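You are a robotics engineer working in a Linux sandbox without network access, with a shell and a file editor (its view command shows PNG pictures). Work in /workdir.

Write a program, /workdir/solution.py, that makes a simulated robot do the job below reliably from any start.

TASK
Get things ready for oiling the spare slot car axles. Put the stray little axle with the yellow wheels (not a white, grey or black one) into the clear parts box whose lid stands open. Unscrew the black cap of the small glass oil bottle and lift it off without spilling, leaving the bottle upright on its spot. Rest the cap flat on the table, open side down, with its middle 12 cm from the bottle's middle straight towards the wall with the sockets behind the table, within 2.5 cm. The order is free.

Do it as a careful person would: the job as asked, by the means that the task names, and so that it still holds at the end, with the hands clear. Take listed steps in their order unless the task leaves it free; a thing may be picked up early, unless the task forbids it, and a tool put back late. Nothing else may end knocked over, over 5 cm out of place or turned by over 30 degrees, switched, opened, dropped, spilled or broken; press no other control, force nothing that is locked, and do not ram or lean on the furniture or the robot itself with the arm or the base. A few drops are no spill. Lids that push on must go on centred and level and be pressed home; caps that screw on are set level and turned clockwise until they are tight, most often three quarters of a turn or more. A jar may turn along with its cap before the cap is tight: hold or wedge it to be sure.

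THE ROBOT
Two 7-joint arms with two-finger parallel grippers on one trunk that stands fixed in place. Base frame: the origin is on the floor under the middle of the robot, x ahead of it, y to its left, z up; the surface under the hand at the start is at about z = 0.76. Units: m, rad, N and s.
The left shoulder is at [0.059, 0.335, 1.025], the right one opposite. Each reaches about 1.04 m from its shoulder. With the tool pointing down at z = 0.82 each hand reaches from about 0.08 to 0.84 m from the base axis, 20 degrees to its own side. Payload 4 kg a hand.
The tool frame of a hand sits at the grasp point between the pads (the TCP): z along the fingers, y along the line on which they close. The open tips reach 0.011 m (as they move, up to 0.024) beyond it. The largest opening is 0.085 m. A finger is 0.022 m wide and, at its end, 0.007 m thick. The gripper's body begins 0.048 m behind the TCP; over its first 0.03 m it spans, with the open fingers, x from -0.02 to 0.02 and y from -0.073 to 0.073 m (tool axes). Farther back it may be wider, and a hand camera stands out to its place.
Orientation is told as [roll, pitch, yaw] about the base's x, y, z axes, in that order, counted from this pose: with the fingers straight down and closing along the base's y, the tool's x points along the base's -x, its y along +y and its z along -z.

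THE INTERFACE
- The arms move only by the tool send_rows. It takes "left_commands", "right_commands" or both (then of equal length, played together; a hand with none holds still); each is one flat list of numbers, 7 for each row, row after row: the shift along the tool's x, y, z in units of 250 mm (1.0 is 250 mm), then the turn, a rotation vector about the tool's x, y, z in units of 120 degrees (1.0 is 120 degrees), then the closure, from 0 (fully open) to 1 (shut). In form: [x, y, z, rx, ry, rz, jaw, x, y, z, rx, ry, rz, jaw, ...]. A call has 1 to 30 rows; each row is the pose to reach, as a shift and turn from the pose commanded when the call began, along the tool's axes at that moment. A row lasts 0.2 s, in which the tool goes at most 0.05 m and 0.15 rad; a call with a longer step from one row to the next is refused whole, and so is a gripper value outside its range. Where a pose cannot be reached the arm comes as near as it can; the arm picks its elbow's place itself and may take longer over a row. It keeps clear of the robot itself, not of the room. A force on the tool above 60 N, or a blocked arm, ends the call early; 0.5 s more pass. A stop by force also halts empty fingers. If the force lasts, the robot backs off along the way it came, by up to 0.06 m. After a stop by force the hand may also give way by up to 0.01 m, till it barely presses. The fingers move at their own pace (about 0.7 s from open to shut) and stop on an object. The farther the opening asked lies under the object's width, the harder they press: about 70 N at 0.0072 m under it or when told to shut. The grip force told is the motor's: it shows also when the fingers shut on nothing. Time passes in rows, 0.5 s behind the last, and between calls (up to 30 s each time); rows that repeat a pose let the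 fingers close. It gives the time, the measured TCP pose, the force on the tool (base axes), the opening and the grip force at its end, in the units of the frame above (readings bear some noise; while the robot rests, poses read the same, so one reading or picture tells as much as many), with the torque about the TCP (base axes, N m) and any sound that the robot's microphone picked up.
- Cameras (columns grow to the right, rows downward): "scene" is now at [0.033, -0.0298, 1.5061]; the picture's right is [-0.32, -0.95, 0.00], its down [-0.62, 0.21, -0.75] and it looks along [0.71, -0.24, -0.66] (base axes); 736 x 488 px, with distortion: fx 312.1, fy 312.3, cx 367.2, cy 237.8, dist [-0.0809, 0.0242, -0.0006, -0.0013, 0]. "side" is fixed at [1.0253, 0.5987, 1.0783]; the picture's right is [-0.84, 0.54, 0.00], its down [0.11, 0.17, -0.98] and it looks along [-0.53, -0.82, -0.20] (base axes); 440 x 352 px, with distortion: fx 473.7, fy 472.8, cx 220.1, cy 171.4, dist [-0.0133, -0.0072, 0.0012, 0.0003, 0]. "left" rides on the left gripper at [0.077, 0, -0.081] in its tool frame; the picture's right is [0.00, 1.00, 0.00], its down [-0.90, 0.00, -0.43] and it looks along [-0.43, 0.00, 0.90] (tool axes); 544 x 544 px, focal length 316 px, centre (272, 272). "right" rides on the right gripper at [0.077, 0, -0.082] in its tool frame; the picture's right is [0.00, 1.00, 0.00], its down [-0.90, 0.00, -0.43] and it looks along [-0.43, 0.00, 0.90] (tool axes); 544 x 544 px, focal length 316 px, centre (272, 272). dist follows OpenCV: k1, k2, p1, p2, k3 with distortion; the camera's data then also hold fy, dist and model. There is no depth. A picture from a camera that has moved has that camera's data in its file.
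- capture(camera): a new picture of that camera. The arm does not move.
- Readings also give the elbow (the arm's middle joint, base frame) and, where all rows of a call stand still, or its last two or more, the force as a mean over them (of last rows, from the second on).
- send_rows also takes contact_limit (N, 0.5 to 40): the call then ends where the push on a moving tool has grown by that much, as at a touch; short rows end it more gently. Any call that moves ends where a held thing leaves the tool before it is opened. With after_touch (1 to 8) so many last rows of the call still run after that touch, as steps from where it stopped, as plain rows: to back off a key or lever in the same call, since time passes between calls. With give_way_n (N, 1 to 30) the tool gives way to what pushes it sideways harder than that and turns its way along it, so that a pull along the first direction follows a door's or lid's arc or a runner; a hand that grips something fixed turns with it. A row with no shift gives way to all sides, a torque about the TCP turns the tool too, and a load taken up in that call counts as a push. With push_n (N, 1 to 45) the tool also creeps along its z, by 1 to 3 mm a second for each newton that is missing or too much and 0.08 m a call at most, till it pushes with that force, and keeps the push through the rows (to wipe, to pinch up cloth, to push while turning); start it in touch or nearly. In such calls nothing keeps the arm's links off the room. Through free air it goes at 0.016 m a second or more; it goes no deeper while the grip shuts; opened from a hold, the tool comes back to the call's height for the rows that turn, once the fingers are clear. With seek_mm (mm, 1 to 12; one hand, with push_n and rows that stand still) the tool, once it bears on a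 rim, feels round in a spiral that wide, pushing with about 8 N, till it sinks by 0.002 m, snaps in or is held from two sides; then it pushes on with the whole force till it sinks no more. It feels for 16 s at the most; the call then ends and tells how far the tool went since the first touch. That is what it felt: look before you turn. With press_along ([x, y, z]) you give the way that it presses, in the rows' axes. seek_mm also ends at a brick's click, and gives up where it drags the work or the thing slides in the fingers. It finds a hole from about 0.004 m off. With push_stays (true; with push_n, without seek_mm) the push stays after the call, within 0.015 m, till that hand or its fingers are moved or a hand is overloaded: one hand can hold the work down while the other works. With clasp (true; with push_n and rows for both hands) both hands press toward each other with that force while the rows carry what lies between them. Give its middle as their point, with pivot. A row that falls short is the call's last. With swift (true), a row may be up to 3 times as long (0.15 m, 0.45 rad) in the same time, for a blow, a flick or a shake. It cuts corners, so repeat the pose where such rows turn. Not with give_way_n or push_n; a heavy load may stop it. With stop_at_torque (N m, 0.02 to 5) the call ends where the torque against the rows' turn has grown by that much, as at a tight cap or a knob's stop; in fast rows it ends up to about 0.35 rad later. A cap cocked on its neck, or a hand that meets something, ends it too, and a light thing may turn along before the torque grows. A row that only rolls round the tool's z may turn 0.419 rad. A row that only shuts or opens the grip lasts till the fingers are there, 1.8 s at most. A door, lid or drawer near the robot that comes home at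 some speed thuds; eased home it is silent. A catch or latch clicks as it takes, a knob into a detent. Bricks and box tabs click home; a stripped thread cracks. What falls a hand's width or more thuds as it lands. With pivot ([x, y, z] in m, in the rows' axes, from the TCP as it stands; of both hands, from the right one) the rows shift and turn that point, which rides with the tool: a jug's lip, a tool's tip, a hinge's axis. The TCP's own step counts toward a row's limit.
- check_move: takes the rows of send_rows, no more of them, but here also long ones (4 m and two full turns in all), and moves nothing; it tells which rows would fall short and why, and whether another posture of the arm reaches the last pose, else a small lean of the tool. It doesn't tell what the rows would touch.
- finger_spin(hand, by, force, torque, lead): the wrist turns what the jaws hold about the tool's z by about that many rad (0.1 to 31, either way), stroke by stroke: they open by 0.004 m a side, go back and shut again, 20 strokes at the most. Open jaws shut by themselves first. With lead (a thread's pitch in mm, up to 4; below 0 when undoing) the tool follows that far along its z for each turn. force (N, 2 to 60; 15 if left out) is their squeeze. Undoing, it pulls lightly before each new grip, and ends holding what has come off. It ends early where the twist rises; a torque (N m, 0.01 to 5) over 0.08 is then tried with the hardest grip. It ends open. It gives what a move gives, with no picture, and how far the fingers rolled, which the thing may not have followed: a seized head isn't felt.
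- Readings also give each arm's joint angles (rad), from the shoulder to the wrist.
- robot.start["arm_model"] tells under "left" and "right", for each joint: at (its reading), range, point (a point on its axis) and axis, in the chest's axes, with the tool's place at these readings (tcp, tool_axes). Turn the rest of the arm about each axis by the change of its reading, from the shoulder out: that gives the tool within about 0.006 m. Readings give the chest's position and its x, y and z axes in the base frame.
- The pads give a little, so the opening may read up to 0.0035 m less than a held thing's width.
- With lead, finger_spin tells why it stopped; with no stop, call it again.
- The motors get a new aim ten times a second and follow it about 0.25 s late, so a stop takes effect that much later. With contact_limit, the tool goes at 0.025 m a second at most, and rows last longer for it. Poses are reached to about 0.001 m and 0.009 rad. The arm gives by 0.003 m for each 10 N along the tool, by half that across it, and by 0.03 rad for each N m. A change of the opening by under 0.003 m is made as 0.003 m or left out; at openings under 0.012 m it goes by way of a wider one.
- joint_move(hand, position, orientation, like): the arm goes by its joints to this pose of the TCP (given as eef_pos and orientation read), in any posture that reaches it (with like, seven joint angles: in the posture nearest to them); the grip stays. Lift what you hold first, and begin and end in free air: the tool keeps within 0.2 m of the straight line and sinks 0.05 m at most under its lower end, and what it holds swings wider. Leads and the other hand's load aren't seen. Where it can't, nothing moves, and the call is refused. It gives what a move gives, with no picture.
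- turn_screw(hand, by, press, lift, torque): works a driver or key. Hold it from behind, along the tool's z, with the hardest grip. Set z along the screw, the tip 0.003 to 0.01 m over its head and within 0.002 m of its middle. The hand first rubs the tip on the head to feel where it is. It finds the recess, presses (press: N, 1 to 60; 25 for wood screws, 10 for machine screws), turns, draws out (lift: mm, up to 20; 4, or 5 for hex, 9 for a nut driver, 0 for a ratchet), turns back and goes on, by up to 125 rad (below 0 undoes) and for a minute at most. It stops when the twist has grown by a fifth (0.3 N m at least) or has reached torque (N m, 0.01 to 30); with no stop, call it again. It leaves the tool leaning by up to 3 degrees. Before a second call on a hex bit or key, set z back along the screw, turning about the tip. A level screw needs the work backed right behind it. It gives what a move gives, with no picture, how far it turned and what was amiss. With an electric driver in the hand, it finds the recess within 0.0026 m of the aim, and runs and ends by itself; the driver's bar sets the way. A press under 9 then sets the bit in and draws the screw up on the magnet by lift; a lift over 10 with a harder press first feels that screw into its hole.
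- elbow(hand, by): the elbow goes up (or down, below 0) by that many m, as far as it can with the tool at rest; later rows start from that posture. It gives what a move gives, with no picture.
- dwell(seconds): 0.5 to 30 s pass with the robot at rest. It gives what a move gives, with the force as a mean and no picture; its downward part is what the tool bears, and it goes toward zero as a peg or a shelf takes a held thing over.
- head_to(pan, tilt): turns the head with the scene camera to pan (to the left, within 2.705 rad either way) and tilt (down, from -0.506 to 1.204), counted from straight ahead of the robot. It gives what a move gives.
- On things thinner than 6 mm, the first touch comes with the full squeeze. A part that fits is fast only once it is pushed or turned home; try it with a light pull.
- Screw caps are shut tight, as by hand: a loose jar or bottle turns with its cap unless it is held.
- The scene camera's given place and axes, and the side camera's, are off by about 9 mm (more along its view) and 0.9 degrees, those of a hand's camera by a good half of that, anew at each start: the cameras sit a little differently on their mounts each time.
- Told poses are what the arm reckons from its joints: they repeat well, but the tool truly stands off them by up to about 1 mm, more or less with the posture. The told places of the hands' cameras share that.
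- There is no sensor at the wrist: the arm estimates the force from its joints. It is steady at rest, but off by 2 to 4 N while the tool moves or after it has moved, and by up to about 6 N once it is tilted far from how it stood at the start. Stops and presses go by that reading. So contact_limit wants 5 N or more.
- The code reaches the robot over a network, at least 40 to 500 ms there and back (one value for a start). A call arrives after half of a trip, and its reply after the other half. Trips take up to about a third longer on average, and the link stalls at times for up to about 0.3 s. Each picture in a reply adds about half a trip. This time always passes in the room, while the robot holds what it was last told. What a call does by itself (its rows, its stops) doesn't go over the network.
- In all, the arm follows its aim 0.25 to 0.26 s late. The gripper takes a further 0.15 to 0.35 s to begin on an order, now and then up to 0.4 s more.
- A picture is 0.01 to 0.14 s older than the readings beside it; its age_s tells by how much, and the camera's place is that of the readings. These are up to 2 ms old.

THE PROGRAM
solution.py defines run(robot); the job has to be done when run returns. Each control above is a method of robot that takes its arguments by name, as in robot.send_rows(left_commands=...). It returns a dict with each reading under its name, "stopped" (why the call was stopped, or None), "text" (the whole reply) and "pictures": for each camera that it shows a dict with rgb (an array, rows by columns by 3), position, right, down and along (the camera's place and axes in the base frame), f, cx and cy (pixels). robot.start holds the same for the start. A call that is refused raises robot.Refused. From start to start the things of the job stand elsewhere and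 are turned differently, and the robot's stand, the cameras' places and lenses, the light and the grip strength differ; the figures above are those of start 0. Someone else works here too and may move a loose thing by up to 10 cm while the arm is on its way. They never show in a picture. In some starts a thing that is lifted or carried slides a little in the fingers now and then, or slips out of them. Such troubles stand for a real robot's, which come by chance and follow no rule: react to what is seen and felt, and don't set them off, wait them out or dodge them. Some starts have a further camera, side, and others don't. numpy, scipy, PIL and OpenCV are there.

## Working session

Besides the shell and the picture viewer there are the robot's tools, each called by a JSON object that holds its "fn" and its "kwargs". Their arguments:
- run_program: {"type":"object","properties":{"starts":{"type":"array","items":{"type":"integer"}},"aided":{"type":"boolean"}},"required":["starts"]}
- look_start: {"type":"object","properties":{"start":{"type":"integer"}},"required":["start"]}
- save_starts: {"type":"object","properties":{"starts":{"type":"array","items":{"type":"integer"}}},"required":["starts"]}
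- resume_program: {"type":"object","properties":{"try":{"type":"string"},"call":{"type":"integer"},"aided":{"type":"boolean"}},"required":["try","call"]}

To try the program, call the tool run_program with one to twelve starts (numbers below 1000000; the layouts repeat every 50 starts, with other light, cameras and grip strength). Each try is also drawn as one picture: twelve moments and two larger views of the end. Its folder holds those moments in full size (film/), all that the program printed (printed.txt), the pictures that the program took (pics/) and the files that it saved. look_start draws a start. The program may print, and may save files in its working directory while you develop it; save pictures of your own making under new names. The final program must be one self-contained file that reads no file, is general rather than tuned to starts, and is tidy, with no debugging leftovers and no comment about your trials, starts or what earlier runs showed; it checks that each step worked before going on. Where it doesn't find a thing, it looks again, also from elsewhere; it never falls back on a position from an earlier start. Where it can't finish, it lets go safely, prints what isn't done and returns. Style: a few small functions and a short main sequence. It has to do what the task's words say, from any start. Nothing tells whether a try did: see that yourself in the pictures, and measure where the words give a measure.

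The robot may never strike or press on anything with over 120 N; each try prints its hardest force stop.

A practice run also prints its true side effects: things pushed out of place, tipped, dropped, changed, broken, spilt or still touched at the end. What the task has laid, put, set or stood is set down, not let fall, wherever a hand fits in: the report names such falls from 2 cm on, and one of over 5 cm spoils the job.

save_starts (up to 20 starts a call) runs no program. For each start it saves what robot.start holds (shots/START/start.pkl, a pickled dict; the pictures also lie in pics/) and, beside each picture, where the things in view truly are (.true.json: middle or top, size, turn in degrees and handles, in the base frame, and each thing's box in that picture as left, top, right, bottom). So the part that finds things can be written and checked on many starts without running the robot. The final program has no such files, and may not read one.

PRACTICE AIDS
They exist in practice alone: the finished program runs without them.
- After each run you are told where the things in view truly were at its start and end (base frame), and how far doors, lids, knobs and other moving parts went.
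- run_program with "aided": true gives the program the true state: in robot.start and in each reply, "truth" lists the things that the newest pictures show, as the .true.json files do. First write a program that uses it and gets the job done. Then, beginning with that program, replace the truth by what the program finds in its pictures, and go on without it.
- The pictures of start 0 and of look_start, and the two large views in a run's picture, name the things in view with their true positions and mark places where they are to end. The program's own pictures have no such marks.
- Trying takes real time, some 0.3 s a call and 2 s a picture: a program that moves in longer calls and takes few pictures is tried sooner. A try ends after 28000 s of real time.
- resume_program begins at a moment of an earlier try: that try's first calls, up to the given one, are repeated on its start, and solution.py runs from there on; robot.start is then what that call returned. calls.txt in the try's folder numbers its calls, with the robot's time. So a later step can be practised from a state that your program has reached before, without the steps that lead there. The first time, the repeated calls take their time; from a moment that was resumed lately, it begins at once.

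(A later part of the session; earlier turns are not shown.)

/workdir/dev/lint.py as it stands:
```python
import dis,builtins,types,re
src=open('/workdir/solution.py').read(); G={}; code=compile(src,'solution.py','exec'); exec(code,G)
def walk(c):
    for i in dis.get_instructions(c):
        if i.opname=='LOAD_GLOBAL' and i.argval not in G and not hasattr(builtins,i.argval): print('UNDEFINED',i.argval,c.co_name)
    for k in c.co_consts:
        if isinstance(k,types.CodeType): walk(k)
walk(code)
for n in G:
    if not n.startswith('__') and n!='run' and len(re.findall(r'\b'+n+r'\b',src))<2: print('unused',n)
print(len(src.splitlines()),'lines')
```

```bash
cd /workdir && cat dev/build.sh && cat dev/head.py dev/vision.py
```

```text
cd /workdir; cat dev/head.py dev/vision.py dev/motion.py dev/main.py > solution.py; [ "$1" = final ] || cat $1 dev/wrap.py >> solution.py; python3 dev/lint.py
"""Put the stray yellow axle into the open parts box, unscrew the oil bottle's cap and rest it behind the bottle."""
from contextlib import contextmanager
from itertools import chain, combinations, product

import cv2
import numpy as np
from scipy import ndimage
from scipy.optimize import least_squares
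from scipy.spatial.transform import Rotation

# Lengths are in metres and angles in degrees.
TABLE = 0.76
UP = np.array([0.0, 0.0, 1.0])

AXLE_LENGTH, WHEEL_SPACING, WHEEL_RADIUS = 0.032, 0.026, 0.004
BOX_SIZE = np.array([0.063, 0.129, 0.021])
LATCH_DISTANCE, LATCH_HEIGHT = 0.101, 0.025
AXLE_COMPARTMENT = np.array([0.015, 0.034, 0.029])
BOTTLE_RADIUS, BOTTLE_HEIGHT = 0.016, 0.08
CAP_RADIUS, CAP_HEIGHT, CAP_SEAT = 0.012, 0.018, 0.065
CAP_DISTANCE, CAP_TOLERANCE = 0.12, 0.012

ATTEMPTS = 6
WIDEST, FINGER_REACH = 0.085, 0.0235
SAFE_Z, SWING_Z = TABLE + 0.13, TABLE + 0.19

# The right hand holds the bottle from the side: its heading and tilt, its last approach and its joint angles.
SIDE_GRIP, SIDE_STANDOFF, SIDE_POSTURE = (75, 74), 0.07, [0, 0.9, -0.25, 2, 1.3, -1.05, -0.2]
# The left hand works from above: its heading, where it watches the bottle from, and its grip's height over the cap's rim.
CAP_HEADING, BOTTLE_SIGHT, CAP_GRIP = 30, np.array([0.026, 0.015, 0.14]), 0.027
# Where in tool axes the middle of a cap lies that is picked off the table.
CAP_PINCH = np.array([-0.002, 0.0, FINGER_REACH])

# Position and tilt of the left hand for looking over the table; the right hand takes the mirror image.
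FAR, NEAR, ASIDE = ([0.62, 0.14, 0.97], 35), ([0.50, 0.15, 0.98], 10), ([0.56, 0.48, 0.96], 15)

# Boxes that enclose the gripper, wrist and camera: lowest and highest corner, in tool axes.
HAND_BOXES = np.array([[[-0.011, -0.031, -0.020], [0.011, 0.031, 0.024]],
                       [[-0.020, -0.048, -0.048], [0.020, 0.048, -0.015]],
                       [[-0.020, -0.070, -0.080], [0.020, 0.070, -0.040]],
                       [[-0.045, -0.048, -0.330], [0.075, 0.048, -0.072]],
                       [[0.040, -0.025, -0.120], [0.105, 0.025, -0.065]]])

# Edges of an open pad that its hand's camera sees against the table: from, to and outward, in tool axes.
PAD_EDGES = np.array([[[0.011, 0.0440, 0.0075], [0.011, 0.0480, 0.0075], [0.7, 0, 0.7]],
                      [[0.007, 0.0426, 0.011], [-0.006, 0.0426, 0.011], [0, -1, 0]],
                      [[-0.011, 0.0426, 0.005], [-0.011, 0.0426, -0.022], [0, -1, 0]],
                      [[0.011, 0.0490, 0.007], [0.011, 0.0490, 0.003], [0, 1, 0]]])


class Trouble(Exception):
    """A step did not work."""


@contextmanager
def tolerated():
    try:
        yield
    except Trouble as trouble:
        print("Trouble:", trouble)


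def first(findings, what):
    for found in findings:
        if found is not None:
            return found
    raise Trouble(f"{what} is not to be seen")


def unit(angle):
    return np.array([np.cos(np.radians(angle)), np.sin(np.radians(angle)), 0.0])


def bearing(vector):
    return np.degrees(np.arctan2(vector[1], vector[0]))


def wrap(angle, period=360):
    return (angle + period / 2) % period - period / 2


def turned(points, angle):
    return Rotation.from_euler("z", angle, degrees=True).apply(points)


def at_height(point, z):
    return np.array([point[0], point[1], z])


def apart(a, b):
    return np.hypot(a[0] - b[0], a[1] - b[1])


def tool_axes(orientation):
    return Rotation.from_euler("xyz", orientation).as_matrix() @ np.diag([-1.0, 1.0, -1.0])


def aim(heading, tilt):
    """Tool axes with the camera's side facing `heading` and the fingers tilted that way from straight down."""
    return tool_axes(np.radians([0, tilt, heading + 180]))


# ---------------------------------------------------------------- seeing

class View:
    """A hand camera's picture, with its geometry and its colours relative to the table's wood."""

    def __init__(self, picture, mount):
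        self.told_origin = np.array(picture["position"])
        self.told_axes = np.array([picture["right"], picture["down"], picture["along"]])
        self.remount(mount)
        self.focal, self.centre = picture["f"], np.array([picture["cx"], picture["cy"]])
        rgb = cv2.GaussianBlur(picture["rgb"].astype(np.float32), (0, 0), 1.0) + 8
        warmth = rgb[..., 0] - rgb[..., 2]
        wood = np.median(rgb[rgb[..., 0] + warmth >= np.median(rgb[..., 0] + warmth)], axis=0)
        red, green, blue = np.log(rgb / wood).transpose(2, 0, 1)
        self.light = np.exp(red)
        self.cool = blue - red
        self.yellow = green - 0.7 * red - 0.3 * blue
        self.woodiness = (rgb[..., 0] + 2 * warmth) / (3 * wood[0] - 2 * wood[2])
        self.bare = np.float32((np.abs(self.cool) < 0.25) & (np.abs(self.yellow) < 0.04) & (self.light > 0.4))

    def remount(self, mount):
        """Allow for how the camera sits off its told pose: a shift and a rotation vector in its own axes."""
        self.origin = self.told_origin + mount[:3] @ self.told_axes
        self.axes = Rotation.from_rotvec(mount[3:]).as_matrix() @ self.told_axes

    def pixels(self, points):
        local = (points - self.origin) @ self.axes.T
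        return self.centre + self.focal * local[..., :2] / np.maximum(local[..., 2:], 1e-3)

    def point(self, pixel, z):
        ray = np.r_[(pixel - self.centre) / self.focal, 1] @ self.axes
        return self.origin + ray * (z - self.origin[2]) / ray[2]

    def shows(self, point):
        return np.all(np.abs(self.pixels(point) - self.centre) < self.centre - 15)

    def values(self, channel, points):
        return sample(channel, self.pixels(points))

    def blobs(self, mask, z, smallest, largest):
        """Places, taken at height z, of the patches of a mask whose diameter lies between the limits."""
        mask = cv2.morphologyEx(mask.astype(np.uint8), cv2.MORPH_OPEN, np.ones((5, 5)))
        _, _, stats, middles = cv2.connectedComponentsWithStats(mask)
        for area, middle in zip(stats[1:, cv2.CC_STAT_AREA], middles[1:]):
            place = self.point(middle, z)
            if smallest < np.sqrt(4 * area / np.pi) * ((place - self.origin) @ self.axes[2]) / self.focal < largest:
                yield place

    def contrast(self, channel, corners):
        """The step of a channel from inside to outside, all round the outline of a convex body."""
        hull = cv2.convexHull(self.pixels(corners).astype(np.float32))[:, 0]
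        hull = np.vstack([hull, hull[:1]])
        length = np.r_[0, np.cumsum(np.linalg.norm(np.diff(hull, axis=0), axis=1))]
        along = np.linspace(0, length[-1], 80, endpoint=False)
        edge = np.stack([np.interp(along, length, column) for column in hull.T], axis=1)
        outward = 2.5 * perpendicular(np.roll(edge, -1, axis=0) - np.roll(edge, 1, axis=0))
        return sample(channel, edge + outward) - sample(channel, edge - outward)


def sample(channel, pixels):
    return ndimage.map_coordinates(channel, [pixels[..., 1], pixels[..., 0]], order=1, mode="nearest")


def perpendicular(ways):
    return ways[:, ::-1] * [1, -1] / (np.linalg.norm(ways, axis=1, keepdims=True) + 1e-9)


def level_grid(middle, half, cell):
    ticks = np.arange(-half, half + cell / 2, cell)
    return middle + np.stack(np.meshgrid(ticks, ticks, [0.0], indexing="ij"), axis=-1)[:, :, 0]


def climb(score, guess, spans, rounds=5):
    """The parameters near a guess with the highest score, by ever finer grids."""
    grid = np.array(list(product(np.linspace(-1, 1, 5), repeat=len(guess)))) * spans
    for k in range(rounds):
        guess = max(guess + grid / 2.2 ** k, key=score)
    return guess


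def find_mount(view, tcp, axes):
    """How the camera sits on its mount, from the outlines of the wide open pads against the table."""
    rows = [[point * mirror, (b - a) * mirror, outward * mirror] for a, b, outward in PAD_EDGES
            for point in np.linspace(a, b, 6) for mirror in ([1, 1, 1], [1, -1, 1])]
    outline, along, outward = np.transpose(rows, (1, 0, 2)) @ axes.T
    outline += tcp
    view.remount(np.zeros(6))
    shift = np.zeros(3)
    for span, width in ((0.02, 0.0016), (0.004, 0.0008)):
        shifts = shift + np.array(list(product(np.linspace(-span, span, 19), repeat=3)))
        outside, inside = (view.values(view.woodiness, outline + step * outward - shifts[:, None]) for step in (width, -width))
        shift = shifts[np.argmax((outside - inside).sum(axis=1))]

    edge = view.pixels(outline - shift)
    normal = perpendicular(view.pixels(outline - shift + 0.1 * along) - edge)
    normal *= np.sign(((view.pixels(outline - shift + 0.001 * outward) - edge) * normal).sum(axis=1, keepdims=True))
    steps = np.arange(-7, 7, 0.1)[:, None]
    profiles = sample(view.woodiness, edge[:, None] + normal[:, None] * steps)
    edge += normal * steps[ndimage.gaussian_filter1d(profiles, 8, order=1).argmax(axis=1)]

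    def misfit(mount):
        view.remount(mount)
        return np.r_[((view.pixels(outline) - edge) * normal).sum(axis=1) / 0.5, mount[:3] / 0.006, mount[3:] / 0.006]

    return least_squares(misfit, np.r_[view.axes @ shift, 0, 0, 0], loss="soft_l1", x_scale=0.001).x


def find_table_edge(view):
    """The bearing straight across the table, square to its front edge; or None."""
    grid = level_grid(at_height(view.origin, TABLE), 0.26, 0.002)
    light = np.log(view.values(view.light, grid))
    on_wood = ndimage.minimum_filter(view.values(view.cool, grid) < 0.2, 9)
    step = ndimage.gaussian_filter(light, 1.5, order=(1, 0)) * on_wood
    points = grid[step.argmax(axis=0), np.arange(len(grid))][step.max(axis=0) > 0.04]
    lines = [points[np.abs((points - a) @ unit(bearing(b - a) + 90)) < 0.003] for a, b in combinations(points[::8], 2)]
    line = max(lines, key=len, default=[])
    return -np.degrees(np.arctan(np.polyfit(line[:, 1], line[:, 0], 1)[0])) if len(line) >= 50 else None


def yellow_spots(yellow, grid):
    """Places and strengths of the wheel-sized peaks of a yellowness map with 1 mm cells."""
    smooth = ndimage.gaussian_filter(yellow, 1.5)
    ring = [np.roll(smooth, np.round(9 * unit(a)[:2]).astype(int), axis=(0, 1)) for a in range(0, 360, 45)]
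    strength = smooth - np.sort(ring, axis=0)[-3]
    for i, j in np.argwhere((smooth == ndimage.maximum_filter(smooth, 9)) & (strength > 0.018)):
        near = np.s_[max(i - 6, 0):i + 7, max(j - 6, 0):j + 7]
        weight = np.clip(smooth[near] - smooth[i, j] + 0.6 * strength[i, j], 0, 0.3 * strength[i, j])
        yield np.tensordot(weight, grid[near]) / weight.sum(), strength[i, j]


def find_axle(view, middle, half):
    """Place and direction of a pair of yellow wheels that lies on the bare table near `middle`, or None."""
    grid = level_grid(at_height(middle, TABLE + WHEEL_RADIUS), half, 0.001)
    wheel = np.float32((view.cool < 0.25) & (view.yellow < 0.2) & (view.light > 0.35))
    around = np.array([unit(a) for a in range(0, 360, 10)]) * [0.024, 0.011, 0]
    spots = [(spot, strength) for spot, strength in yellow_spots(view.values(view.yellow, grid), grid)
             if view.shows(spot) and view.values(wheel, spot[None]) > 0.5]
    pairs = []
    for (a, strength_a), (b, strength_b) in combinations(spots, 2):
        misfit = abs(apart(a, b) - WHEEL_SPACING)
        if misfit < 0.003:
            place, direction = (a + b) / 2, bearing(b - a)
            free = view.values(view.bare, place + turned(around, direction)).mean()
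            if free > 0.55:
                pairs.append((min(strength_a, strength_b, 0.06) * free ** 2 - 5 * misfit, place, direction))
    return max(pairs, key=lambda pair: pair[0])[1:] if pairs else None


def find_box(view, *expected):
    """Place of the open box and the bearing of its lid, which lies folded back and ends in a blue latch; or None."""
    corners = np.array(list(product([-0.5, 0.5], [-0.5, 0.5], [0, 1]))) * BOX_SIZE
    inside = level_grid(0.8 * UP, 0.4, 0.1).reshape(-1, 3) * BOX_SIZE
    warm = -np.clip(view.cool, 0, 0.4)

    def filled(middle, angle):
        tray, lid = (view.values(view.woodiness, middle + turned(inside + [x, 0, 0], angle)) for x in (0, BOX_SIZE[0]))
        return np.percentile(lid, 20) - np.percentile(tray, 80)

    def outline(pose):
        return view.contrast(warm, at_height(pose, TABLE) + turned(corners, pose[2])).mean()

    latches = view.blobs((view.cool > 0.8) & (view.light < 0.3), TABLE + LATCH_HEIGHT, 0.008, 0.028)
    guesses = [max(((at_height(latch, TABLE) - LATCH_DISTANCE * unit(a), a) for a in range(-180, 180, 3)),
                   key=lambda guess: filled(*guess)) for latch in latches]
    found = [climb(outline, np.r_[middle[:2], angle], [0.008, 0.008, 4])
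             for middle, angle in [*guesses, *expected] if filled(middle, angle) > 0.2]
    pose = max(found, key=outline, default=None)
    return (at_height(pose, TABLE), pose[2]) if found and outline(pose) > 0.08 else None


def ring(axis, radius):
    spokes = Rotation.from_rotvec(np.outer(np.radians(np.arange(0, 360, 15)), axis))
    return radius * spokes.apply(unit(bearing(axis) + 90))


def fit_cap(view, guess, axis):
    """How well, from 0 to 1, the outline of a cap with this axis fits near a guess, and where its middle then is."""
    shape = np.vstack([ring(axis, CAP_RADIUS - 0.0003) + end * (CAP_HEIGHT / 2 - 0.0005) * axis for end in (-1, 1)])

    def outline(place):
        return view.contrast(view.woodiness, at_height(place, guess[2]) + shape)

    best = climb(lambda place: outline(place).mean(), guess[:2], 0.007)
    return np.tanh(outline(best) / 0.22).mean(), at_height(best, guess[2])


def find_cap(view, middle, half, seat):
    """Place on the table under the black cap, which is near `middle` and `seat` above the table; or None."""
    grid = level_grid(at_height(middle, TABLE + seat + CAP_HEIGHT / 2), half, 0.002)
    core, surround = (ndimage.gaussian_filter(view.values(view.woodiness, grid), sigma) for sigma in (3, 9))
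    dip = surround - core
    caps = []
    for guess in grid[(dip == ndimage.maximum_filter(dip, 7)) & (dip > 0.15) & (core < 0.45)]:
        free = view.values(view.bare, guess + ring(UP, 0.027)).mean()
        if view.shows(guess) and free > 0.7:
            match, place = fit_cap(view, guess, UP)
            if match > 0.5:
                caps.append((match + free, at_height(place, TABLE)))
    return max(caps, key=lambda cap: cap[0])[1] if caps else None


def cap_pose(views, place):
    """From two close pictures, the middle of the cap on the table and the way its dark mouth faces; or None."""
    poses = []
    for axis, height in [(UP, CAP_HEIGHT / 2), *((unit(a), CAP_RADIUS) for a in range(0, 180, 12))]:
        matches, middles = zip(*(fit_cap(view, place + height * UP, axis) for view in views))
        poses.append((np.mean(matches), np.mean(middles, axis=0), axis))
    match, middle, axis = max(poses, key=lambda pose: pose[0])
    view, end = max(product(views, (axis, -axis)), key=lambda sight: (sight[0].origin - middle) @ sight[1])
    face = view.values(view.light, middle + end * CAP_HEIGHT / 2 + ring(axis, 0.005))
    return (middle, end if np.median(face) < 0.15 else -end) if match > 0.7 else None


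def box_gained_yellow(before, after, place, angle):
    """Whether new yellow wheels show among the contents of the box."""
    contents = place + turned(level_grid(0.85 * UP, 0.5, 0.02).reshape(-1, 3) * BOX_SIZE, angle)
    old, new = (view.yellow * (view.light > 0.35) * (view.cool < 0.1) for view in (before, after))
    old, new = ndimage.maximum_filter(old, 5), ndimage.minimum_filter(new, 3)
    return np.sum(after.values(new, contents) - before.values(old, contents) > 0.025) >= 4


def compare_bottle(before, after, bottle):
    """From two pictures of the bottle's side: whether it stands where it stood, and whether its cap is gone."""
    across = unit(bearing(bottle - before.origin) + 90)
    body = bottle + [x * across + z * UP for x, z in product(np.linspace(-0.025, 0.025, 26), np.linspace(0, 0.06, 31))]
    neck = bottle + (CAP_SEAT + CAP_HEIGHT / 2) * UP + ring(UP, 0.006)
    return (np.corrcoef(before.values(before.light, body), after.values(after.light, body))[0, 1] > 0.4,
            after.values(after.light, neck).mean() > 1.5 * before.values(before.light, neck).mean())
```

```bash
cd /workdir && cat dev/motion.py dev/main.py; cat dev/wrap.py; ls runs | tail -30
```

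```text
# ---------------------------------------------------------------- moving

class Hand:
    """One arm, whose pose is a position, a heading and a tilt. Both hands share the latest readings."""

    def __init__(self, robot, name, readings):
        self.robot, self.name, self.readings = robot, name, readings
        self.side = 1 if name == "left" else -1
        self.gap, self.load, self.mount = WIDEST, None, np.zeros(6)
        self.heading, self.tilt = -180.0 * self.side, 0.0
        model = robot.start["arm_model"][name]
        shoulder, elbow, wrist = np.array(model["point"])[[1, 3, 5]]
        self.shoulder = shoulder + readings["chest position"]
        self.arm_length = np.linalg.norm(elbow - shoulder) + np.linalg.norm(wrist - elbow)
        self.hand_length = np.linalg.norm(model["tcp"] - wrist)

    position = property(lambda self: np.array(self.readings[self.name + "_eef_pos"]))
    axes = property(lambda self: tool_axes(self.readings[self.name + "_orientation"]))
    opening = property(lambda self: self.readings[self.name + "_opening"])

    def look(self):
        return View(self.robot.capture(camera=self.name)["pictures"][self.name], self.mount)

    def slack(self, position, heading, tilt):
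        """How much reach the arm has to spare at a pose."""
        wrist = position - self.hand_length * aim(heading, tilt)[:, 2]
        return self.arm_length - np.linalg.norm(wrist - self.shoulder)

    def call(self, control, heading, **arguments):
        """Run a control that ends near the given heading, and tell why it stopped early."""
        try:
            self.readings.update(getattr(self.robot, control)(**arguments))
        except self.robot.Refused as refusal:
            raise Trouble(f"the {self.name} arm refused to move ({refusal})") from None
        _, self.tilt, yaw = np.degrees(self.readings[self.name + "_orientation"])
        self.heading = heading + wrap(yaw + 180 - heading)
        if self.load and self.opening < self.gap + 0.002:
            lost, self.load = self.load, None
            raise Trouble(f"{lost} is not in the {self.name} hand")
        return self.readings["stopped"]

    def play(self, steps, heading, **options):
        rows = [[*shift / 0.25, *np.degrees(turn) / 120, 1 - self.gap / WIDEST] for shift, turn in steps]
        return self.call("send_rows", heading, **{self.name + "_commands": np.ravel(rows).tolist()}, **options)

    def grip(self, gap, load=None):
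        self.gap, self.load = min(gap, WIDEST), load
        self.play(np.zeros((2, 2, 3)), self.heading)

    def grasp(self, load, width, squeeze):
        self.grip(width - squeeze, load)
        if self.opening > width + 0.003:
            raise Trouble(f"the {self.name} hand has no proper grip on {load}")

    def go(self, position, heading, tilt, step=0.035, **options):
        """Move in a straight line. With a contact_limit the move may end at a touch."""
        begin, end = np.r_[self.position, self.heading, self.tilt], np.r_[position, heading, tilt]
        count = int(max(np.linalg.norm((end - begin)[:3]) / step, np.linalg.norm((end - begin)[3:]) / 7)) + 1
        for poses in np.array_split(np.linspace(begin, end, count + 1)[1:], count // 29 + 1):
            here, axes = self.position, self.axes
            steps = [((pose[:3] - here) @ axes, Rotation.from_matrix(axes.T @ aim(*pose[3:])).as_rotvec())
                     for pose in [*poses, poses[-1]]]
            stopped = self.play(steps, poses[-1, 3], **options)
            if stopped and options:
                return
            if stopped or np.linalg.norm(self.position - poses[-1, :3]) > 0.008:
                raise Trouble(f"the {self.name} hand did not arrive ({stopped or 'out of reach'})")

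    def swing(self, position, heading, tilt, posture):
        """Move by the joints, high above the table, into the posture nearest to the given one."""
        self.rise(SWING_Z)
        pose = dict(position=position.tolist(), orientation=np.radians([0, tilt, wrap(heading + 180)]).tolist())
        stopped = self.call("joint_move", heading, hand=self.name, like=posture, **pose)
        if stopped:
            raise Trouble(f"the {self.name} arm was stopped ({stopped})")

    def rise(self, z):
        """Go up to a height, drawing in as far as the arm's reach demands."""
        if self.position[2] < z - 0.005:
            above = at_height(self.position, z)
            lack = max(0, 0.01 - self.slack(above, self.heading, self.tilt))
            self.go(above + lack * unit(bearing(self.shoulder - above)), self.heading, self.tilt)

    def visit(self, viewpoint):
        """Go to a viewpoint with open fingers and an untwisted arm."""
        position, tilt = viewpoint[0] * np.array([1, self.side, 1]), viewpoint[1]
        self.release()
        self.rise(SAFE_Z)
        self.gap = WIDEST
        if abs(self.heading) > 60 or abs(self.readings[self.name + "_joint angles"][2]) > 0.9:
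            outward = self.side * np.radians(bearing(position - self.shoulder))
            self.swing(position, 0, tilt, [-outward, 0.6, 0, 1.5, 0, 1 - np.radians(tilt), outward])
        if np.linalg.norm(self.position - position) > 0.005 or self.opening < WIDEST - 0.002:
            self.go(position, 0, tilt)

    def set_down(self, lowest):
        """Lower the load until it touches or the tool is down at `lowest`, and open the fingers a little."""
        self.go(at_height(self.position, lowest), self.heading, self.tilt, step=0.003, contact_limit=6)
        self.grip(self.opening + 0.009)

    def release(self):
        """Set down any load where it is. A hand that lies round the bottle also draws back."""
        if self.load:
            self.set_down(TABLE + 0.015)
        if self.tilt > SIDE_GRIP[1] - 4 and self.position[2] < TABLE + 0.043:
            self.grip(WIDEST)
            self.go(self.position - SIDE_STANDOFF * self.axes[:, 2], *SIDE_GRIP, step=0.015)


def make_way(hands, hand):
    for other in hands:
        if other is not hand:
            other.visit(ASIDE)


def survey(hands, *viewpoints):
    """Pictures of the table from the given viewpoints, each with the place on the table at its centre."""
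    for viewpoint, hand in product(viewpoints, hands):
        for other in sorted(hands, key=lambda other: -other.position[2]):
            if other.position[2] < SWING_Z + 0.005:
                other.visit(viewpoint)
        hand.visit(viewpoint)
        view = hand.look()
        yield view, view.point(view.centre, TABLE)


def clearance(position, heading, tilt, bottle):
    """The room between a hand at this pose and the bottle."""
    column = bottle + np.linspace(0, BOTTLE_HEIGHT - 0.005, 9)[:, None] * UP
    local = ((column - position) @ aim(heading, tilt))[:, None]
    outside = np.maximum(np.maximum(HAND_BOXES[:, 0] - local, local - HAND_BOXES[:, 1]), 0)
    return np.linalg.norm(outside, axis=2).min() - BOTTLE_RADIUS


def effort(hand, position, heading, tilt, bottle):
    """How awkward a pose at the table is for a hand; infinite where it is out of reach or meets the bottle."""
    turn = abs(heading - bearing(position - hand.shoulder))
    slack = min(hand.slack(at_height(position, z), heading, tilt) for z in (position[2], SAFE_Z))
    room = clearance(position, heading, tilt, bottle)
    if turn > 135 or slack < 0.01 or room < 0.003:
        return np.inf
    risk = 2500 * max(0, 0.02 - room) + 500 * max(0, 0.04 - slack)
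    return abs(tilt) + 0.15 * turn + 100 * apart(position, hand.shoulder) + risk


def choose(hands, options, bottle):
    """The hand and the option, a list of poses, that take the least effort. The other hand makes way."""
    plans = [(sum(effort(hand, *pose, bottle) for pose in poses), hand, poses) for hand, poses in product(hands, options)]
    least, hand, poses = min(plans, key=lambda plan: plan[0])
    if least == np.inf:
        raise Trouble("neither hand can get there")
    make_way(hands, hand)
    return hand, poses


def pose_for(place, held, heading, tilt):
    """The pose that brings the point `held`, in tool axes, to a place."""
    return place - aim(heading, tilt) @ held, heading, tilt


def travel(hand, pose, lift, bottle):
    """Go to `lift` above a pose: at that height, or as much higher as it takes to pass the bottle."""
    position, heading, tilt = pose
    for z in np.arange(position[2] + lift, SWING_Z, 0.02):
        way = np.linspace([*hand.position[:2], z, hand.heading, hand.tilt], [*position[:2], z, heading, tilt], 40)
        if min(clearance(stage[:3], *stage[3:], bottle) for stage in way) > 0.012:
            break
    hand.rise(z)
    hand.go(at_height(position, z), heading, tilt)
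    if z > position[2] + lift:
        hand.go(position + lift * UP, heading, tilt)


# ---------------------------------------------------------------- finding things

def get_bearings(hands):
    """Calibrate the hand cameras. Gives the bearing of the wall, straight across the table."""
    for hand in hands:
        hand.visit(FAR)
        hand.mount = find_mount(hand.look(), hand.position, hand.axes)
    return first((find_table_edge(view) for view, _ in survey(hands, FAR, NEAR, ASIDE)), "the table's edge")


def look_at_bottle(left, place):
    left.go(place + BOTTLE_SIGHT, CAP_HEADING, 0)
    return find_cap(left.look(), place, 0.05, CAP_SEAT)


def locate_bottle(hands):
    left = hands[0]
    for view, middle in survey(hands, NEAR, FAR, ASIDE):
        place = find_cap(view, middle, 0.25, CAP_SEAT)
        if place is not None and left.slack(place + BOTTLE_SIGHT, CAP_HEADING, 0) > 0:
            make_way(hands, left)
            place = look_at_bottle(left, place)
            if place is not None:
                return place
    raise Trouble("the capped bottle is not to be seen within reach")


def locate_cap(hands, expected, bottle):
    """Middle and mouth of the loose cap: looked for where it is expected, then all over the table."""
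    sightings = (find_cap(view, middle, 0.25, 0) for view, middle in survey(hands, FAR, NEAR, ASIDE))
    for place in chain([expected], (place for place in sightings if place is not None)):
        with tolerated():
            options = [[(place + 0.07 * UP, heading + turn, tilt) for turn in (30, -30)]
                       for heading, tilt in product(range(-120, 121, 20), range(0, 41, 10))]
            hand, poses = choose(hands, options, bottle)
            hand.gap, views = WIDEST, []
            for pose in poses:
                travel(hand, pose, 0, bottle)
                views.append(hand.look())
            return first([cap_pose(views, place)], "the cap")
    raise Trouble("the cap is nowhere on the table")


# ---------------------------------------------------------------- the axle

def pinch_point(tilt):
    """Where in tool axes the axle's middle lies when the fingertips pinch its ends just above the table."""
    sin, cos = np.sin(np.radians(tilt)), np.cos(np.radians(tilt))
    inset = min(0.006, 0.002 / max(sin, 1e-6))
    return np.array([inset - 0.011, 0.0, FINGER_REACH - (0.0034 - inset * sin) / cos])


def pick_axle(hands, place, direction, bottle):
    """Pinch the axle by its ends, looking twice on the way down. Gives the hand and where it holds the axle."""
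    headings = wrap(direction + 90, 180) + np.array([-180, 0, 180])
    options = [[pose_for(place, pinch_point(tilt), heading, tilt)] for heading, tilt in product(headings, range(0, 51, 10))]
    hand, [(position, heading, tilt)] = choose(hands, options, bottle)
    hand.gap = AXLE_LENGTH + 0.014
    for z, leeway in ((SAFE_Z, 0.008), (position[2] + 0.035, 0.004)):
        hand.go(at_height(position, z), heading, tilt)
        seen, direction = first([find_axle(hand.look(), place, 0.04)], "the axle")
        skew = wrap(direction + 90 - heading, 180)
        if apart(seen, place) > leeway or abs(skew) > 12:
            raise Trouble("the axle is no longer where it was")
        place = seen
        position, heading, tilt = pose_for(place, pinch_point(tilt), heading + skew, tilt)
    hand.go(position, heading, tilt, step=0.012)
    hand.grasp("the axle", AXLE_LENGTH, 0.005)
    return hand, pinch_point(tilt)


def box_pose(hand, held, box, angle):
    """The pose that holds the axle just over the other axles in the box."""
    poses = [pose_for(box + turned(AXLE_COMPARTMENT, angle), held, wrap(angle, 180), tilt) for tilt in range(20, 70, 5)]
    return next((pose for pose in poses if hand.slack(pose[0] + 0.02 * UP, *pose[1:]) > 0.02), poses[-1])


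def lay_in_box(hand, held, box, bottle):
    position, heading, tilt = box_pose(hand, held, *box)
    in_front = position - 0.065 * unit(heading) + 0.012 * UP, heading, tilt
    travel(hand, in_front, 0, bottle)
    before = hand.look()
    box = first([find_box(before, box)], "the open box")
    position, heading, tilt = box_pose(hand, held, *box)
    with tolerated():
        hand.go(position + 0.012 * UP, heading, tilt)
        hand.set_down(position[2])
    hand.rise(position[2] + 0.02)
    hand.go(*in_front)
    if hand.load or not box_gained_yellow(before, hand.look(), *box):
        raise Trouble("the axle does not show in the box")


def put_axle_in_box(hands):
    box = first((find_box(view) for view, _ in survey(hands, FAR, ASIDE, NEAR)), "the open box")
    axle = first((find_axle(view, middle, 0.3) for view, middle in survey(hands, NEAR, FAR, ASIDE)), "the axle")
    bottle = locate_bottle(hands)
    hand, held = pick_axle(hands, *axle, bottle)
    lay_in_box(hand, held, box, bottle)


# ---------------------------------------------------------------- the bottle and its cap

def hold_bottle(hands):
    """Grip the bottle from the side with the right hand while the left watches. Gives its place and a picture of it."""
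    left, right = hands
    bottle = locate_bottle(hands)
    along = aim(*SIDE_GRIP)[:, 2]
    hold = 0.025 * UP - 0.008 * along
    right.swing(at_height(bottle - 0.28 * along, SWING_Z), *SIDE_GRIP, SIDE_POSTURE)
    for standoff in (0.16, SIDE_STANDOFF):
        right.go(bottle + hold - standoff * along, *SIDE_GRIP)
        seen = first([look_at_bottle(left, bottle)], "the bottle")
        if apart(seen, bottle) > 0.008:
            raise Trouble("the bottle is no longer where it was")
        bottle = seen
    view = right.look()
    right.go(bottle + hold, *SIDE_GRIP, step=0.015)
    right.grip(2 * BOTTLE_RADIUS + 0.006)
    right.grasp("the bottle", 2 * BOTTLE_RADIUS, 0.01)
    return bottle, view


def unscrew(left, bottle):
    left.gap = 2 * CAP_RADIUS + 0.02
    left.go(at_height(bottle, SAFE_Z), CAP_HEADING, 0)
    left.go(bottle + (CAP_SEAT + CAP_GRIP) * UP, CAP_HEADING, 0, step=0.012)
    stopped = left.call("finger_spin", CAP_HEADING, hand=left.name, by=-20, force=30, torque=1.5, lead=-3)
    if "come off" not in (stopped or ""):
        left.grip(left.gap)
        raise Trouble(f"the cap is still on its thread ({stopped})")
    left.gap, left.load = 2 * CAP_RADIUS - 0.006, "the cap"
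    left.go(left.position + 0.018 * UP, left.heading, 0, step=0.008)


def lower_cap(left, bottle, wall):
    """Set the cap down on its goal, or as near to it round the bottle as the upright hand reaches."""
    places = [bottle + CAP_DISTANCE * unit(wall + turn) + (CAP_GRIP + 0.013) * UP for turn in range(0, 121, 5)]
    place = next((place for place in places if left.slack(place, 0, 0) > 0.003), places[-1])
    left.go(at_height(bottle + 0.6 * (place - bottle), left.position[2]), 20, 0)
    left.go(place, bearing(place - bottle), 0)
    left.release()


def take_cap_off(hands, wall):
    """Gives the bottle's place, and whether it still stands there."""
    left, right = hands
    bottle, before = hold_bottle(hands)
    with tolerated():
        unscrew(left, bottle)
        lower_cap(left, bottle, wall)
    let_go([left])
    with tolerated():
        right.release()
    standing, opened = compare_bottle(before, right.look(), bottle)
    if not opened:
        raise Trouble("the cap is still on the bottle")
    return bottle, standing


def move_cap(hands, cap, mouth, goal, bottle):
    """Carry the loose cap to its goal, giving it a quarter turn towards mouth down where it lies otherwise."""
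    around = range(-180, 181, 30)
    if mouth[2] < 0:
        grips = product(around, [(tilt, tilt) for tilt in (0, 15, 30, 45)])
    elif mouth[2] > 0:
        grips = product(around, [(60, -30), (-30, 60)])
    else:
        grips = [(bearing(mouth) + 180 * k, (-30, 60) if k % 2 else (60, -30)) for k in range(-2, 3)]
    options = [[pose_for(cap, CAP_PINCH, heading, tilts[0]), pose_for(goal + CAP_RADIUS * UP, CAP_PINCH, final, tilts[1])]
               for (heading, tilts), final in product(grips, around)]
    hand, (pick, place) = choose(hands, options, bottle)
    hand.gap = 2 * CAP_RADIUS + 0.02
    travel(hand, pick, 0.06, bottle)
    hand.go(*pick, step=0.005, contact_limit=8)
    hand.grasp("the cap", 2 * CAP_RADIUS, 0.006)
    travel(hand, place, 0.03, bottle)
    let_go([hand])


def settle_cap(hands, bottle, wall):
    """Check the cap, and put it right until it rests on its goal with its mouth down."""
    goal = bottle + CAP_DISTANCE * unit(wall)
    for _ in range(ATTEMPTS):
        cap, mouth = locate_cap(hands, goal, bottle)
        if mouth[2] < 0 and apart(cap, goal) < CAP_TOLERANCE:
            return
        with tolerated():
            move_cap(hands, cap, mouth, goal, bottle)
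        let_go(hands)
    raise Trouble("the cap could not be put right")


# ---------------------------------------------------------------- the job

def let_go(hands):
    for hand in hands:
        with tolerated():
            hand.release()
            hand.rise(SAFE_Z)


def attempt(step, hands, *arguments):
    """Try a step until it works, letting go safely after each failure."""
    for _ in range(ATTEMPTS):
        with tolerated():
            return step(hands, *arguments)
        let_go(hands)
    raise Trouble(f"giving up after {ATTEMPTS} attempts")


def run(robot):
    readings = dict(robot.start)
    hands = [Hand(robot, name, readings) for name in ("left", "right")]
    done = dict.fromkeys(["axle in the box", "bottle open and upright on its spot", "cap at rest behind the bottle"], False)
    with tolerated():
        wall = attempt(get_bearings, hands)
        with tolerated():
            attempt(put_axle_in_box, hands)
            done["axle in the box"] = True
        bottle, done["bottle open and upright on its spot"] = attempt(take_cap_off, hands, wall)
        settle_cap(hands, bottle, wall)
        done["cap at rest behind the bottle"] = True
    for hand in hands:
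        with tolerated():
            hand.visit(ASIDE)
    for part in done:
        print("Done:" if done[part] else "Not done:", part)


import pickle, sys, time
LOG = []
_run = run
class Spy:
    def __init__(s, robot):
        s.r = robot; s.start = robot.start; s.Refused = robot.Refused; s.last = {}; s.read = dict(robot.start)
    def __getattr__(s, control):
        def f(**kw):
            r = getattr(s.r, control)(**kw); s.read.update(r); R = s.read
            n = kw.get('hand') or kw.get('camera') or ('left' if 'left_commands' in kw else 'right')
            fr = sys._getframe(); names = []
            while fr and fr.f_code.co_name not in ('attempt', 'run'): names.append(fr.f_code.co_name); fr = fr.f_back
            tag = [x for x in names if x not in ('f', 'call', 'play', 'go', 'look', '<genexpr>', 'first')][:1] or ['-']
            T = {}
            for i, t in enumerate(r.get('truth', [])):
                if t['name'] != 'front axle' or i == 0: T.setdefault(t['name'], t)
            with open('log.txt', 'a') as o:
                if control == 'capture':
                    LOG.append(dict(tag=tag[0], hand=n, pic=r['pictures'][n], p=np.array(R[n + '_eef_pos']), R=tool_axes(R[n + '_orientation']), opening=R[n + '_opening'], truth=r.get('truth', [])))
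                    print('   look', len(LOG) - 1, tag[0], n, file=o)
                else:
                    print(R['time_s'], tag[0], control[:5], n[0], R[n + '_eef_pos'], R[n + '_orientation'], R[n + '_contact_force'], R[n + '_opening'], R[n + '_finger_force'], np.round(R[n + '_joint angles'], 1).tolist(), R['stopped'], R.get('sound') if 'sound' in r else '', file=o)
                for nm in ('front axle', 'parts box', 'axle oil bottle', 'lid'):
                    t = T.get(nm)
                    if t:
                        if nm in s.last and np.linalg.norm(np.subtract(t['centre'], s.last[nm])) > 0.002:
                            print('      ', nm, t['centre'], t.get('yaw'), t.get('size'), file=o)
                            if min(R['left_opening'], R['right_opening']) > 0.043 and np.linalg.norm(np.subtract(t['centre'], s.last[nm])) > 0.006: print('MOVED', R['time_s'], nm, s.last[nm], t['centre'])
                        s.last[nm] = t['centre']
            return r
        return f
def run(robot):
    try: _run(Spy(robot))
    finally: pickle.dump(LOG, open('log.pkl', 'wb'))
010_start121
010_start20016
010_start250030
010_start31025
010_start4423
010_start519
010_start6029
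010_start73020
010_start74
010_start777
010_start909022
011_start519
012_start519
013_start519
014_start74
015_start31
015_start32
015_start33
015_start34
015_start35
015_start36
016_start31
017_start300
017_start32
017_start33
017_start34
017_start35
017_start36
017_start37
017_start38
```

```bash
cd /workdir && cat dev/log.py; cat runs/017_start34/printed.txt; python3 dev/log.py runs/017_start34 0 200 2>&1 | cut -c1-170 | head -100; cat dev/flip.py
```

```text
import re,sys
lo,hi=float(sys.argv[2]),float(sys.argv[3]); t=0
for l in open(f'runs/{sys.argv[1]}/log.txt'):
    if l[0]==' ':
        if lo<=t<=hi and 'look' not in l[:9]: print(l.strip()[:60])
        continue
    b=re.findall(r'\[[^\]]*\]',l); h=l.split(); t=float(h[0]); o=eval(b[1]); st=l.split(b[3])[1].strip()
    if lo<=t<=hi: print(h[0],h[1][:9],h[3],re.sub(r'(\.\d\d\d)\d+',r'\1',b[0]).replace(' ',''),round((o[2]*57.3)%360-180),round(o[1]*57.3),l.split(b[2])[1].split()[0],b[3].replace(' ',''),st[:70].replace('None',''))
Trouble: the right arm refused to move (it found no way there; nothing moved)
Done: axle in the box
Done: bottle open and upright on its spot
Done: cap at rest behind the bottle
Traceback (most recent call last):
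  File "/workdir/dev/log.py", line 3, in <module>
    for l in open(f'runs/{sys.argv[1]}/log.txt'):
             ~~~~^^^^^^^^^^^^^^^^^^^^^^^^^^^^^^^
FileNotFoundError: [Errno 2] No such file or directory: 'runs/runs/017_start34/log.txt'

def run(robot):
    readings = dict(robot.start)
    left, right = hands = [Hand(robot, name, readings) for name in ("left", "right")]
    left.heading, left.tilt = 0, 15; right.heading, right.tilt = SIDE_GRIP
    right.visit(ASIDE)
    get_bearings(hands); right.visit(ASIDE)
    lid = lambda: [t for t in readings["truth"] if t["name"] == "lid"][0]
    held = np.array([-0.002, 0, 0.0235])
    def looks():
        for h, t in ((-90, 0), (-45, 10), (0, 0), (45, 10), (90, 0)):
            c = np.array(lid()["centre"]); left.go(c + 0.06 * UP, h, t); left.look()
        print(lid())
    looks()
    for h0 in (90, -90):
        c = np.array(lid()["centre"]); left.gap = 0.045
        left.go(c - aim(h0, -30) @ held + 0.05 * UP, h0, -30)
        left.go(c - aim(h0, -30) @ held, h0, -30, step=0.005, contact_limit=8)
        left.grasp(0.024, 0.006, "cap")
        left.go(left.position + 0.015 * UP, h0, -30)
        left.go(c + [0, .08 * (h0 > 0), 0] - aim(-90, 60) @ held + 0.015 * UP, -90, 60)
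        left.set_down(TABLE + 0.015)
        left.go(left.position + 0.05 * UP, -90, 60); left.gap = WIDEST
        looks()
        for v in (NEAR, FAR): left.visit(v); left.look()
```

```bash
cd /workdir && python3 dev/log.py 017_start34 0 250 2>&1 | cut -c1-170 | head -100; cat runs/017_start34/calls.txt | sed -n 40,70p | cut -c1-120
```

```text
10.0 swing l [0.619,0.140,0.969] 0 35 0.0853 [0.7,0.4,0.4,1.8,0.2,0.4,-0.6] 
20.5 swing r [0.620,-0.14,0.970] 0 35 0.0853 [0.7,0.4,0.4,1.8,0.2,0.4,-0.6] 
23.6 visit l [0.499,0.149,0.980] 0 10 0.0853 [0.6,0.3,0.2,1.7,-0.0,1.0,-0.4] 
25.8 visit r [0.499,-0.149,0.979] 0 10 0.0853 [0.6,0.3,0.2,1.7,-0.0,1.0,-0.4] 
29.6 visit r [0.559,-0.481,0.959] 0 15 0.0853 [-0.2,0.4,0.2,1.7,-0.3,0.8,0.5] 
31.5 look_at_b l [0.516,0.095,0.899] 30 0 0.0853 [0.6,0.6,0.3,1.5,-0.2,1.1,-0.8] 
35.2 visit l [0.559,0.480,0.957] 0 15 0.0853 [-0.2,0.4,0.2,1.7,-0.2,0.8,0.5] 
38.4 pick_axle r [0.526,-0.315,0.889] 69 0 0.0463 [-0.0,0.5,-0.1,1.7,0.0,0.9,1.1] 
40.3 pick_axle r [0.527,-0.316,0.819] 69 0 0.0463 [-0.0,0.7,-0.1,1.7,0.0,0.8,1.1] 
42.2 pick_axle r [0.527,-0.316,0.784] 68 0 0.0463 [-0.0,0.7,-0.0,1.8,0.1,0.7,1.1] 
43.9 grip r [0.526,-0.316,0.784] 68 0 0.032 [-0.0,0.7,-0.1,1.8,0.0,0.7,1.1] 
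45.2 rise r [0.527,-0.316,0.821] 68 0 0.032 [0.0,0.6,-0.0,1.7,0.0,0.7,1.1] 
48.7 travel r [0.727,0.034,0.822] 0 25 0.032 [0.8,1.1,0.5,1.0,-0.3,0.8,-0.4] 
50.6 lay_in_bo r [0.790,0.035,0.820] 0 25 0.032 [0.7,1.2,0.5,0.6,-0.3,1.0,-0.5] 
52.4 set_down r [0.790,0.034,0.809] 0 25 0.032 [0.7,1.2,0.5,0.6,-0.3,1.0,-0.5] 
53.9 grip r [0.790,0.034,0.809] 0 25 0.0408 [0.7,1.2,0.5,0.6,-0.3,1.0,-0.5] 
55.0 rise r [0.789,0.034,0.829] 0 25 0.0408 [0.7,1.2,0.5,0.6,-0.3,1.0,-0.5] 
56.4 lay_in_bo r [0.728,0.033,0.822] 0 25 0.0408 [0.8,1.1,0.5,1.0,-0.3,0.8,-0.5] 
58.1 rise r [0.728,0.032,0.889] 0 25 0.0408 [0.8,1.0,0.5,0.9,-0.2,0.9,-0.5] 
60.9 visit r [0.500,-0.150,0.98] 0 10 0.0853 [0.8,0.4,0.5,1.7,-0.1,1.0,-0.3] 
63.8 visit l [0.499,0.149,0.980] 0 10 0.0853 [0.5,0.3,0.1,1.7,0.0,1.0,-0.4] 
67.3 visit r [0.558,-0.480,0.958] 0 15 0.0853 [0.0,0.4,0.5,1.7,-0.4,0.9,0.7] 
69.2 look_at_b l [0.517,0.095,0.899] 30 0 0.0853 [0.6,0.6,0.2,1.5,-0.1,1.0,-0.9] 
77.4 swing r [0.420,-0.179,0.950] 75 74 0.0853 [-0.4,0.7,0.0,2.3,1.8,-1.3,-0.1] 
79.3 hold_bott r [0.446,-0.074,0.830] 75 74 0.0853 [-0.2,1.1,-0.1,2.2,1.4,-1.2,0.2] 
80.4 look_at_b l [0.516,0.095,0.900] 30 0 0.0853 [0.6,0.6,0.2,1.5,-0.1,1.0,-0.9] 
82.3 hold_bott r [0.470,0.008,0.807] 75 74 0.0853 [-0.0,1.2,-0.2,2.1,1.2,-1.2,0.2] 
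83.5 look_at_b l [0.515,0.096,0.9] 30 0 0.0853 [0.6,0.6,0.2,1.5,-0.1,1.0,-0.9] 
86.3 hold_bott r [0.489,0.073,0.787] 75 74 0.0853 [0.1,1.2,-0.3,2.0,1.0,-1.1,0.2] 
88.1 grip r [0.488,0.073,0.787] 75 74 0.0385 [0.1,1.2,-0.3,2.0,1.0,-1.1,0.2] 
90.3 grip r [0.488,0.073,0.787] 75 74 0.0307 [0.1,1.2,-0.3,2.0,1.0,-1.1,0.2] 
91.9 unscrew l [0.490,0.080,0.889] 30 0 0.0445 [0.6,0.6,0.2,1.6,-0.1,1.0,-0.9] 
93.7 unscrew l [0.490,0.080,0.851] 30 0 0.0445 [0.6,0.7,0.2,1.6,-0.1,0.9,-0.9] 
119.0 unscrew l [0.491,0.079,0.860] 170 0 0.0237 [1.0,0.8,0.9,1.6,-0.7,1.1,-2.9] it has come off its thread and is still held
120.5 unscrew l [0.491,0.079,0.878] 170 0 0.0237 [1.1,0.8,0.9,1.6,-0.6,1.1,-3.0] 
125.9 lower_cap l [0.562,0.080,0.879] 20 0 0.0231 [0.6,0.7,0.2,1.3,-0.2,1.1,-0.7] 
127.4 lower_cap l [0.61,0.080,0.799] 0 0 0.0231 [0.5,0.9,0.1,1.2,-0.1,1.0,-0.3] 
129.7 set_down l [0.609,0.080,0.786] 0 0 0.0231 [0.5,0.9,0.1,1.2,-0.1,1.0,-0.3] stopped in row 8 (left hand): the force on the tool changed by as much
131.2 grip l [0.609,0.080,0.786] 0 0 0.0325 [0.5,0.9,0.1,1.2,-0.1,1.0,-0.3] 
132.9 rise l [0.61,0.080,0.890] 0 0 0.0325 [0.5,0.8,0.1,1.1,-0.1,1.2,-0.4] 
134.2 set_down r [0.489,0.073,0.787] 75 74 0.0307 [0.1,1.2,-0.3,2.0,1.0,-1.1,0.2] stopped in row 3 (right hand): the force on the tool changed by as muc
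135.6 grip r [0.489,0.073,0.787] 75 74 0.0393 [0.1,1.2,-0.3,2.0,1.0,-1.1,0.2] 
137.5 grip r [0.489,0.073,0.787] 75 74 0.0853 [0.1,1.2,-0.3,2.0,1.0,-1.1,0.2] 
139.5 release r [0.471,0.008,0.807] 75 74 0.0853 [-0.0,1.2,-0.2,2.1,1.2,-1.1,0.2] 
141.4 rise r [0.471,0.008,0.890] 75 74 0.0853 [-0.0,0.9,-0.3,2.2,1.2,-1.1,0.1] 
142.7 rise r [0.471,0.008,0.950] 75 74 0.0853 [-0.1,0.7,-0.3,2.2,1.2,-1.0,-0.1] 
148.1 swing r [0.62,-0.140,0.970] 0 35 0.0853 [0.6,0.4,0.3,1.8,0.4,0.4,-0.7] 
150.2 visit l [0.619,0.140,0.969] 0 35 0.0848 [0.7,0.4,0.4,1.8,0.2,0.4,-0.6] 
153.6 visit r [0.560,-0.479,0.961] 0 15 0.0853 [-0.4,0.4,-0.1,1.6,-0.1,0.8,0.4] 
155.7 travel l [0.610,0.080,0.830] -10 0 0.0848 [0.4,0.9,0.0,1.2,-0.0,1.1,-0.2] 
158.8 travel l [0.611,0.081,0.829] -70 0 0.0848 [0.3,0.9,-0.2,1.2,0.2,1.1,0.7] 
160.9 rise l [0.611,0.08,0.890] -70 0 0.0848 [0.3,0.8,-0.2,1.1,0.2,1.2,0.7] 
162.3 rise l [0.612,0.081,0.950] -70 0 0.0848 [0.3,0.8,-0.2,1.0,0.2,1.4,0.7] 
165.3 swing l [0.559,0.479,0.960] 0 15 0.0848 [-0.4,0.4,-0.1,1.6,-0.0,0.8,0.4] 
40 80.4 s send_rows
41 80.7 s capture
42 82.3 s send_rows
43 83.5 s send_rows
44 83.7 s capture
45 84.1 s capture
46 86.3 s send_rows
47 88.1 s send_rows
48 90.3 s send_rows
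49 91.9 s send_rows
50 93.7 s send_rows
51 119.0 s finger_spin
52 120.5 s send_rows
53 125.9 s send_rows
54 127.4 s send_rows
55 129.7 s send_rows
56 131.2 s send_rows
57 132.9 s send_rows
58 134.2 s send_rows
59 135.6 s send_rows
60 137.5 s send_rows
61 139.5 s send_rows
62 139.7 s capture
63 141.4 s send_rows
64 142.7 s send_rows
65 148.1 s joint_move
66 150.2 s send_rows
67 150.4 s capture
68 153.6 s send_rows
69 155.7 s send_rows
70 155.9 s capture
```

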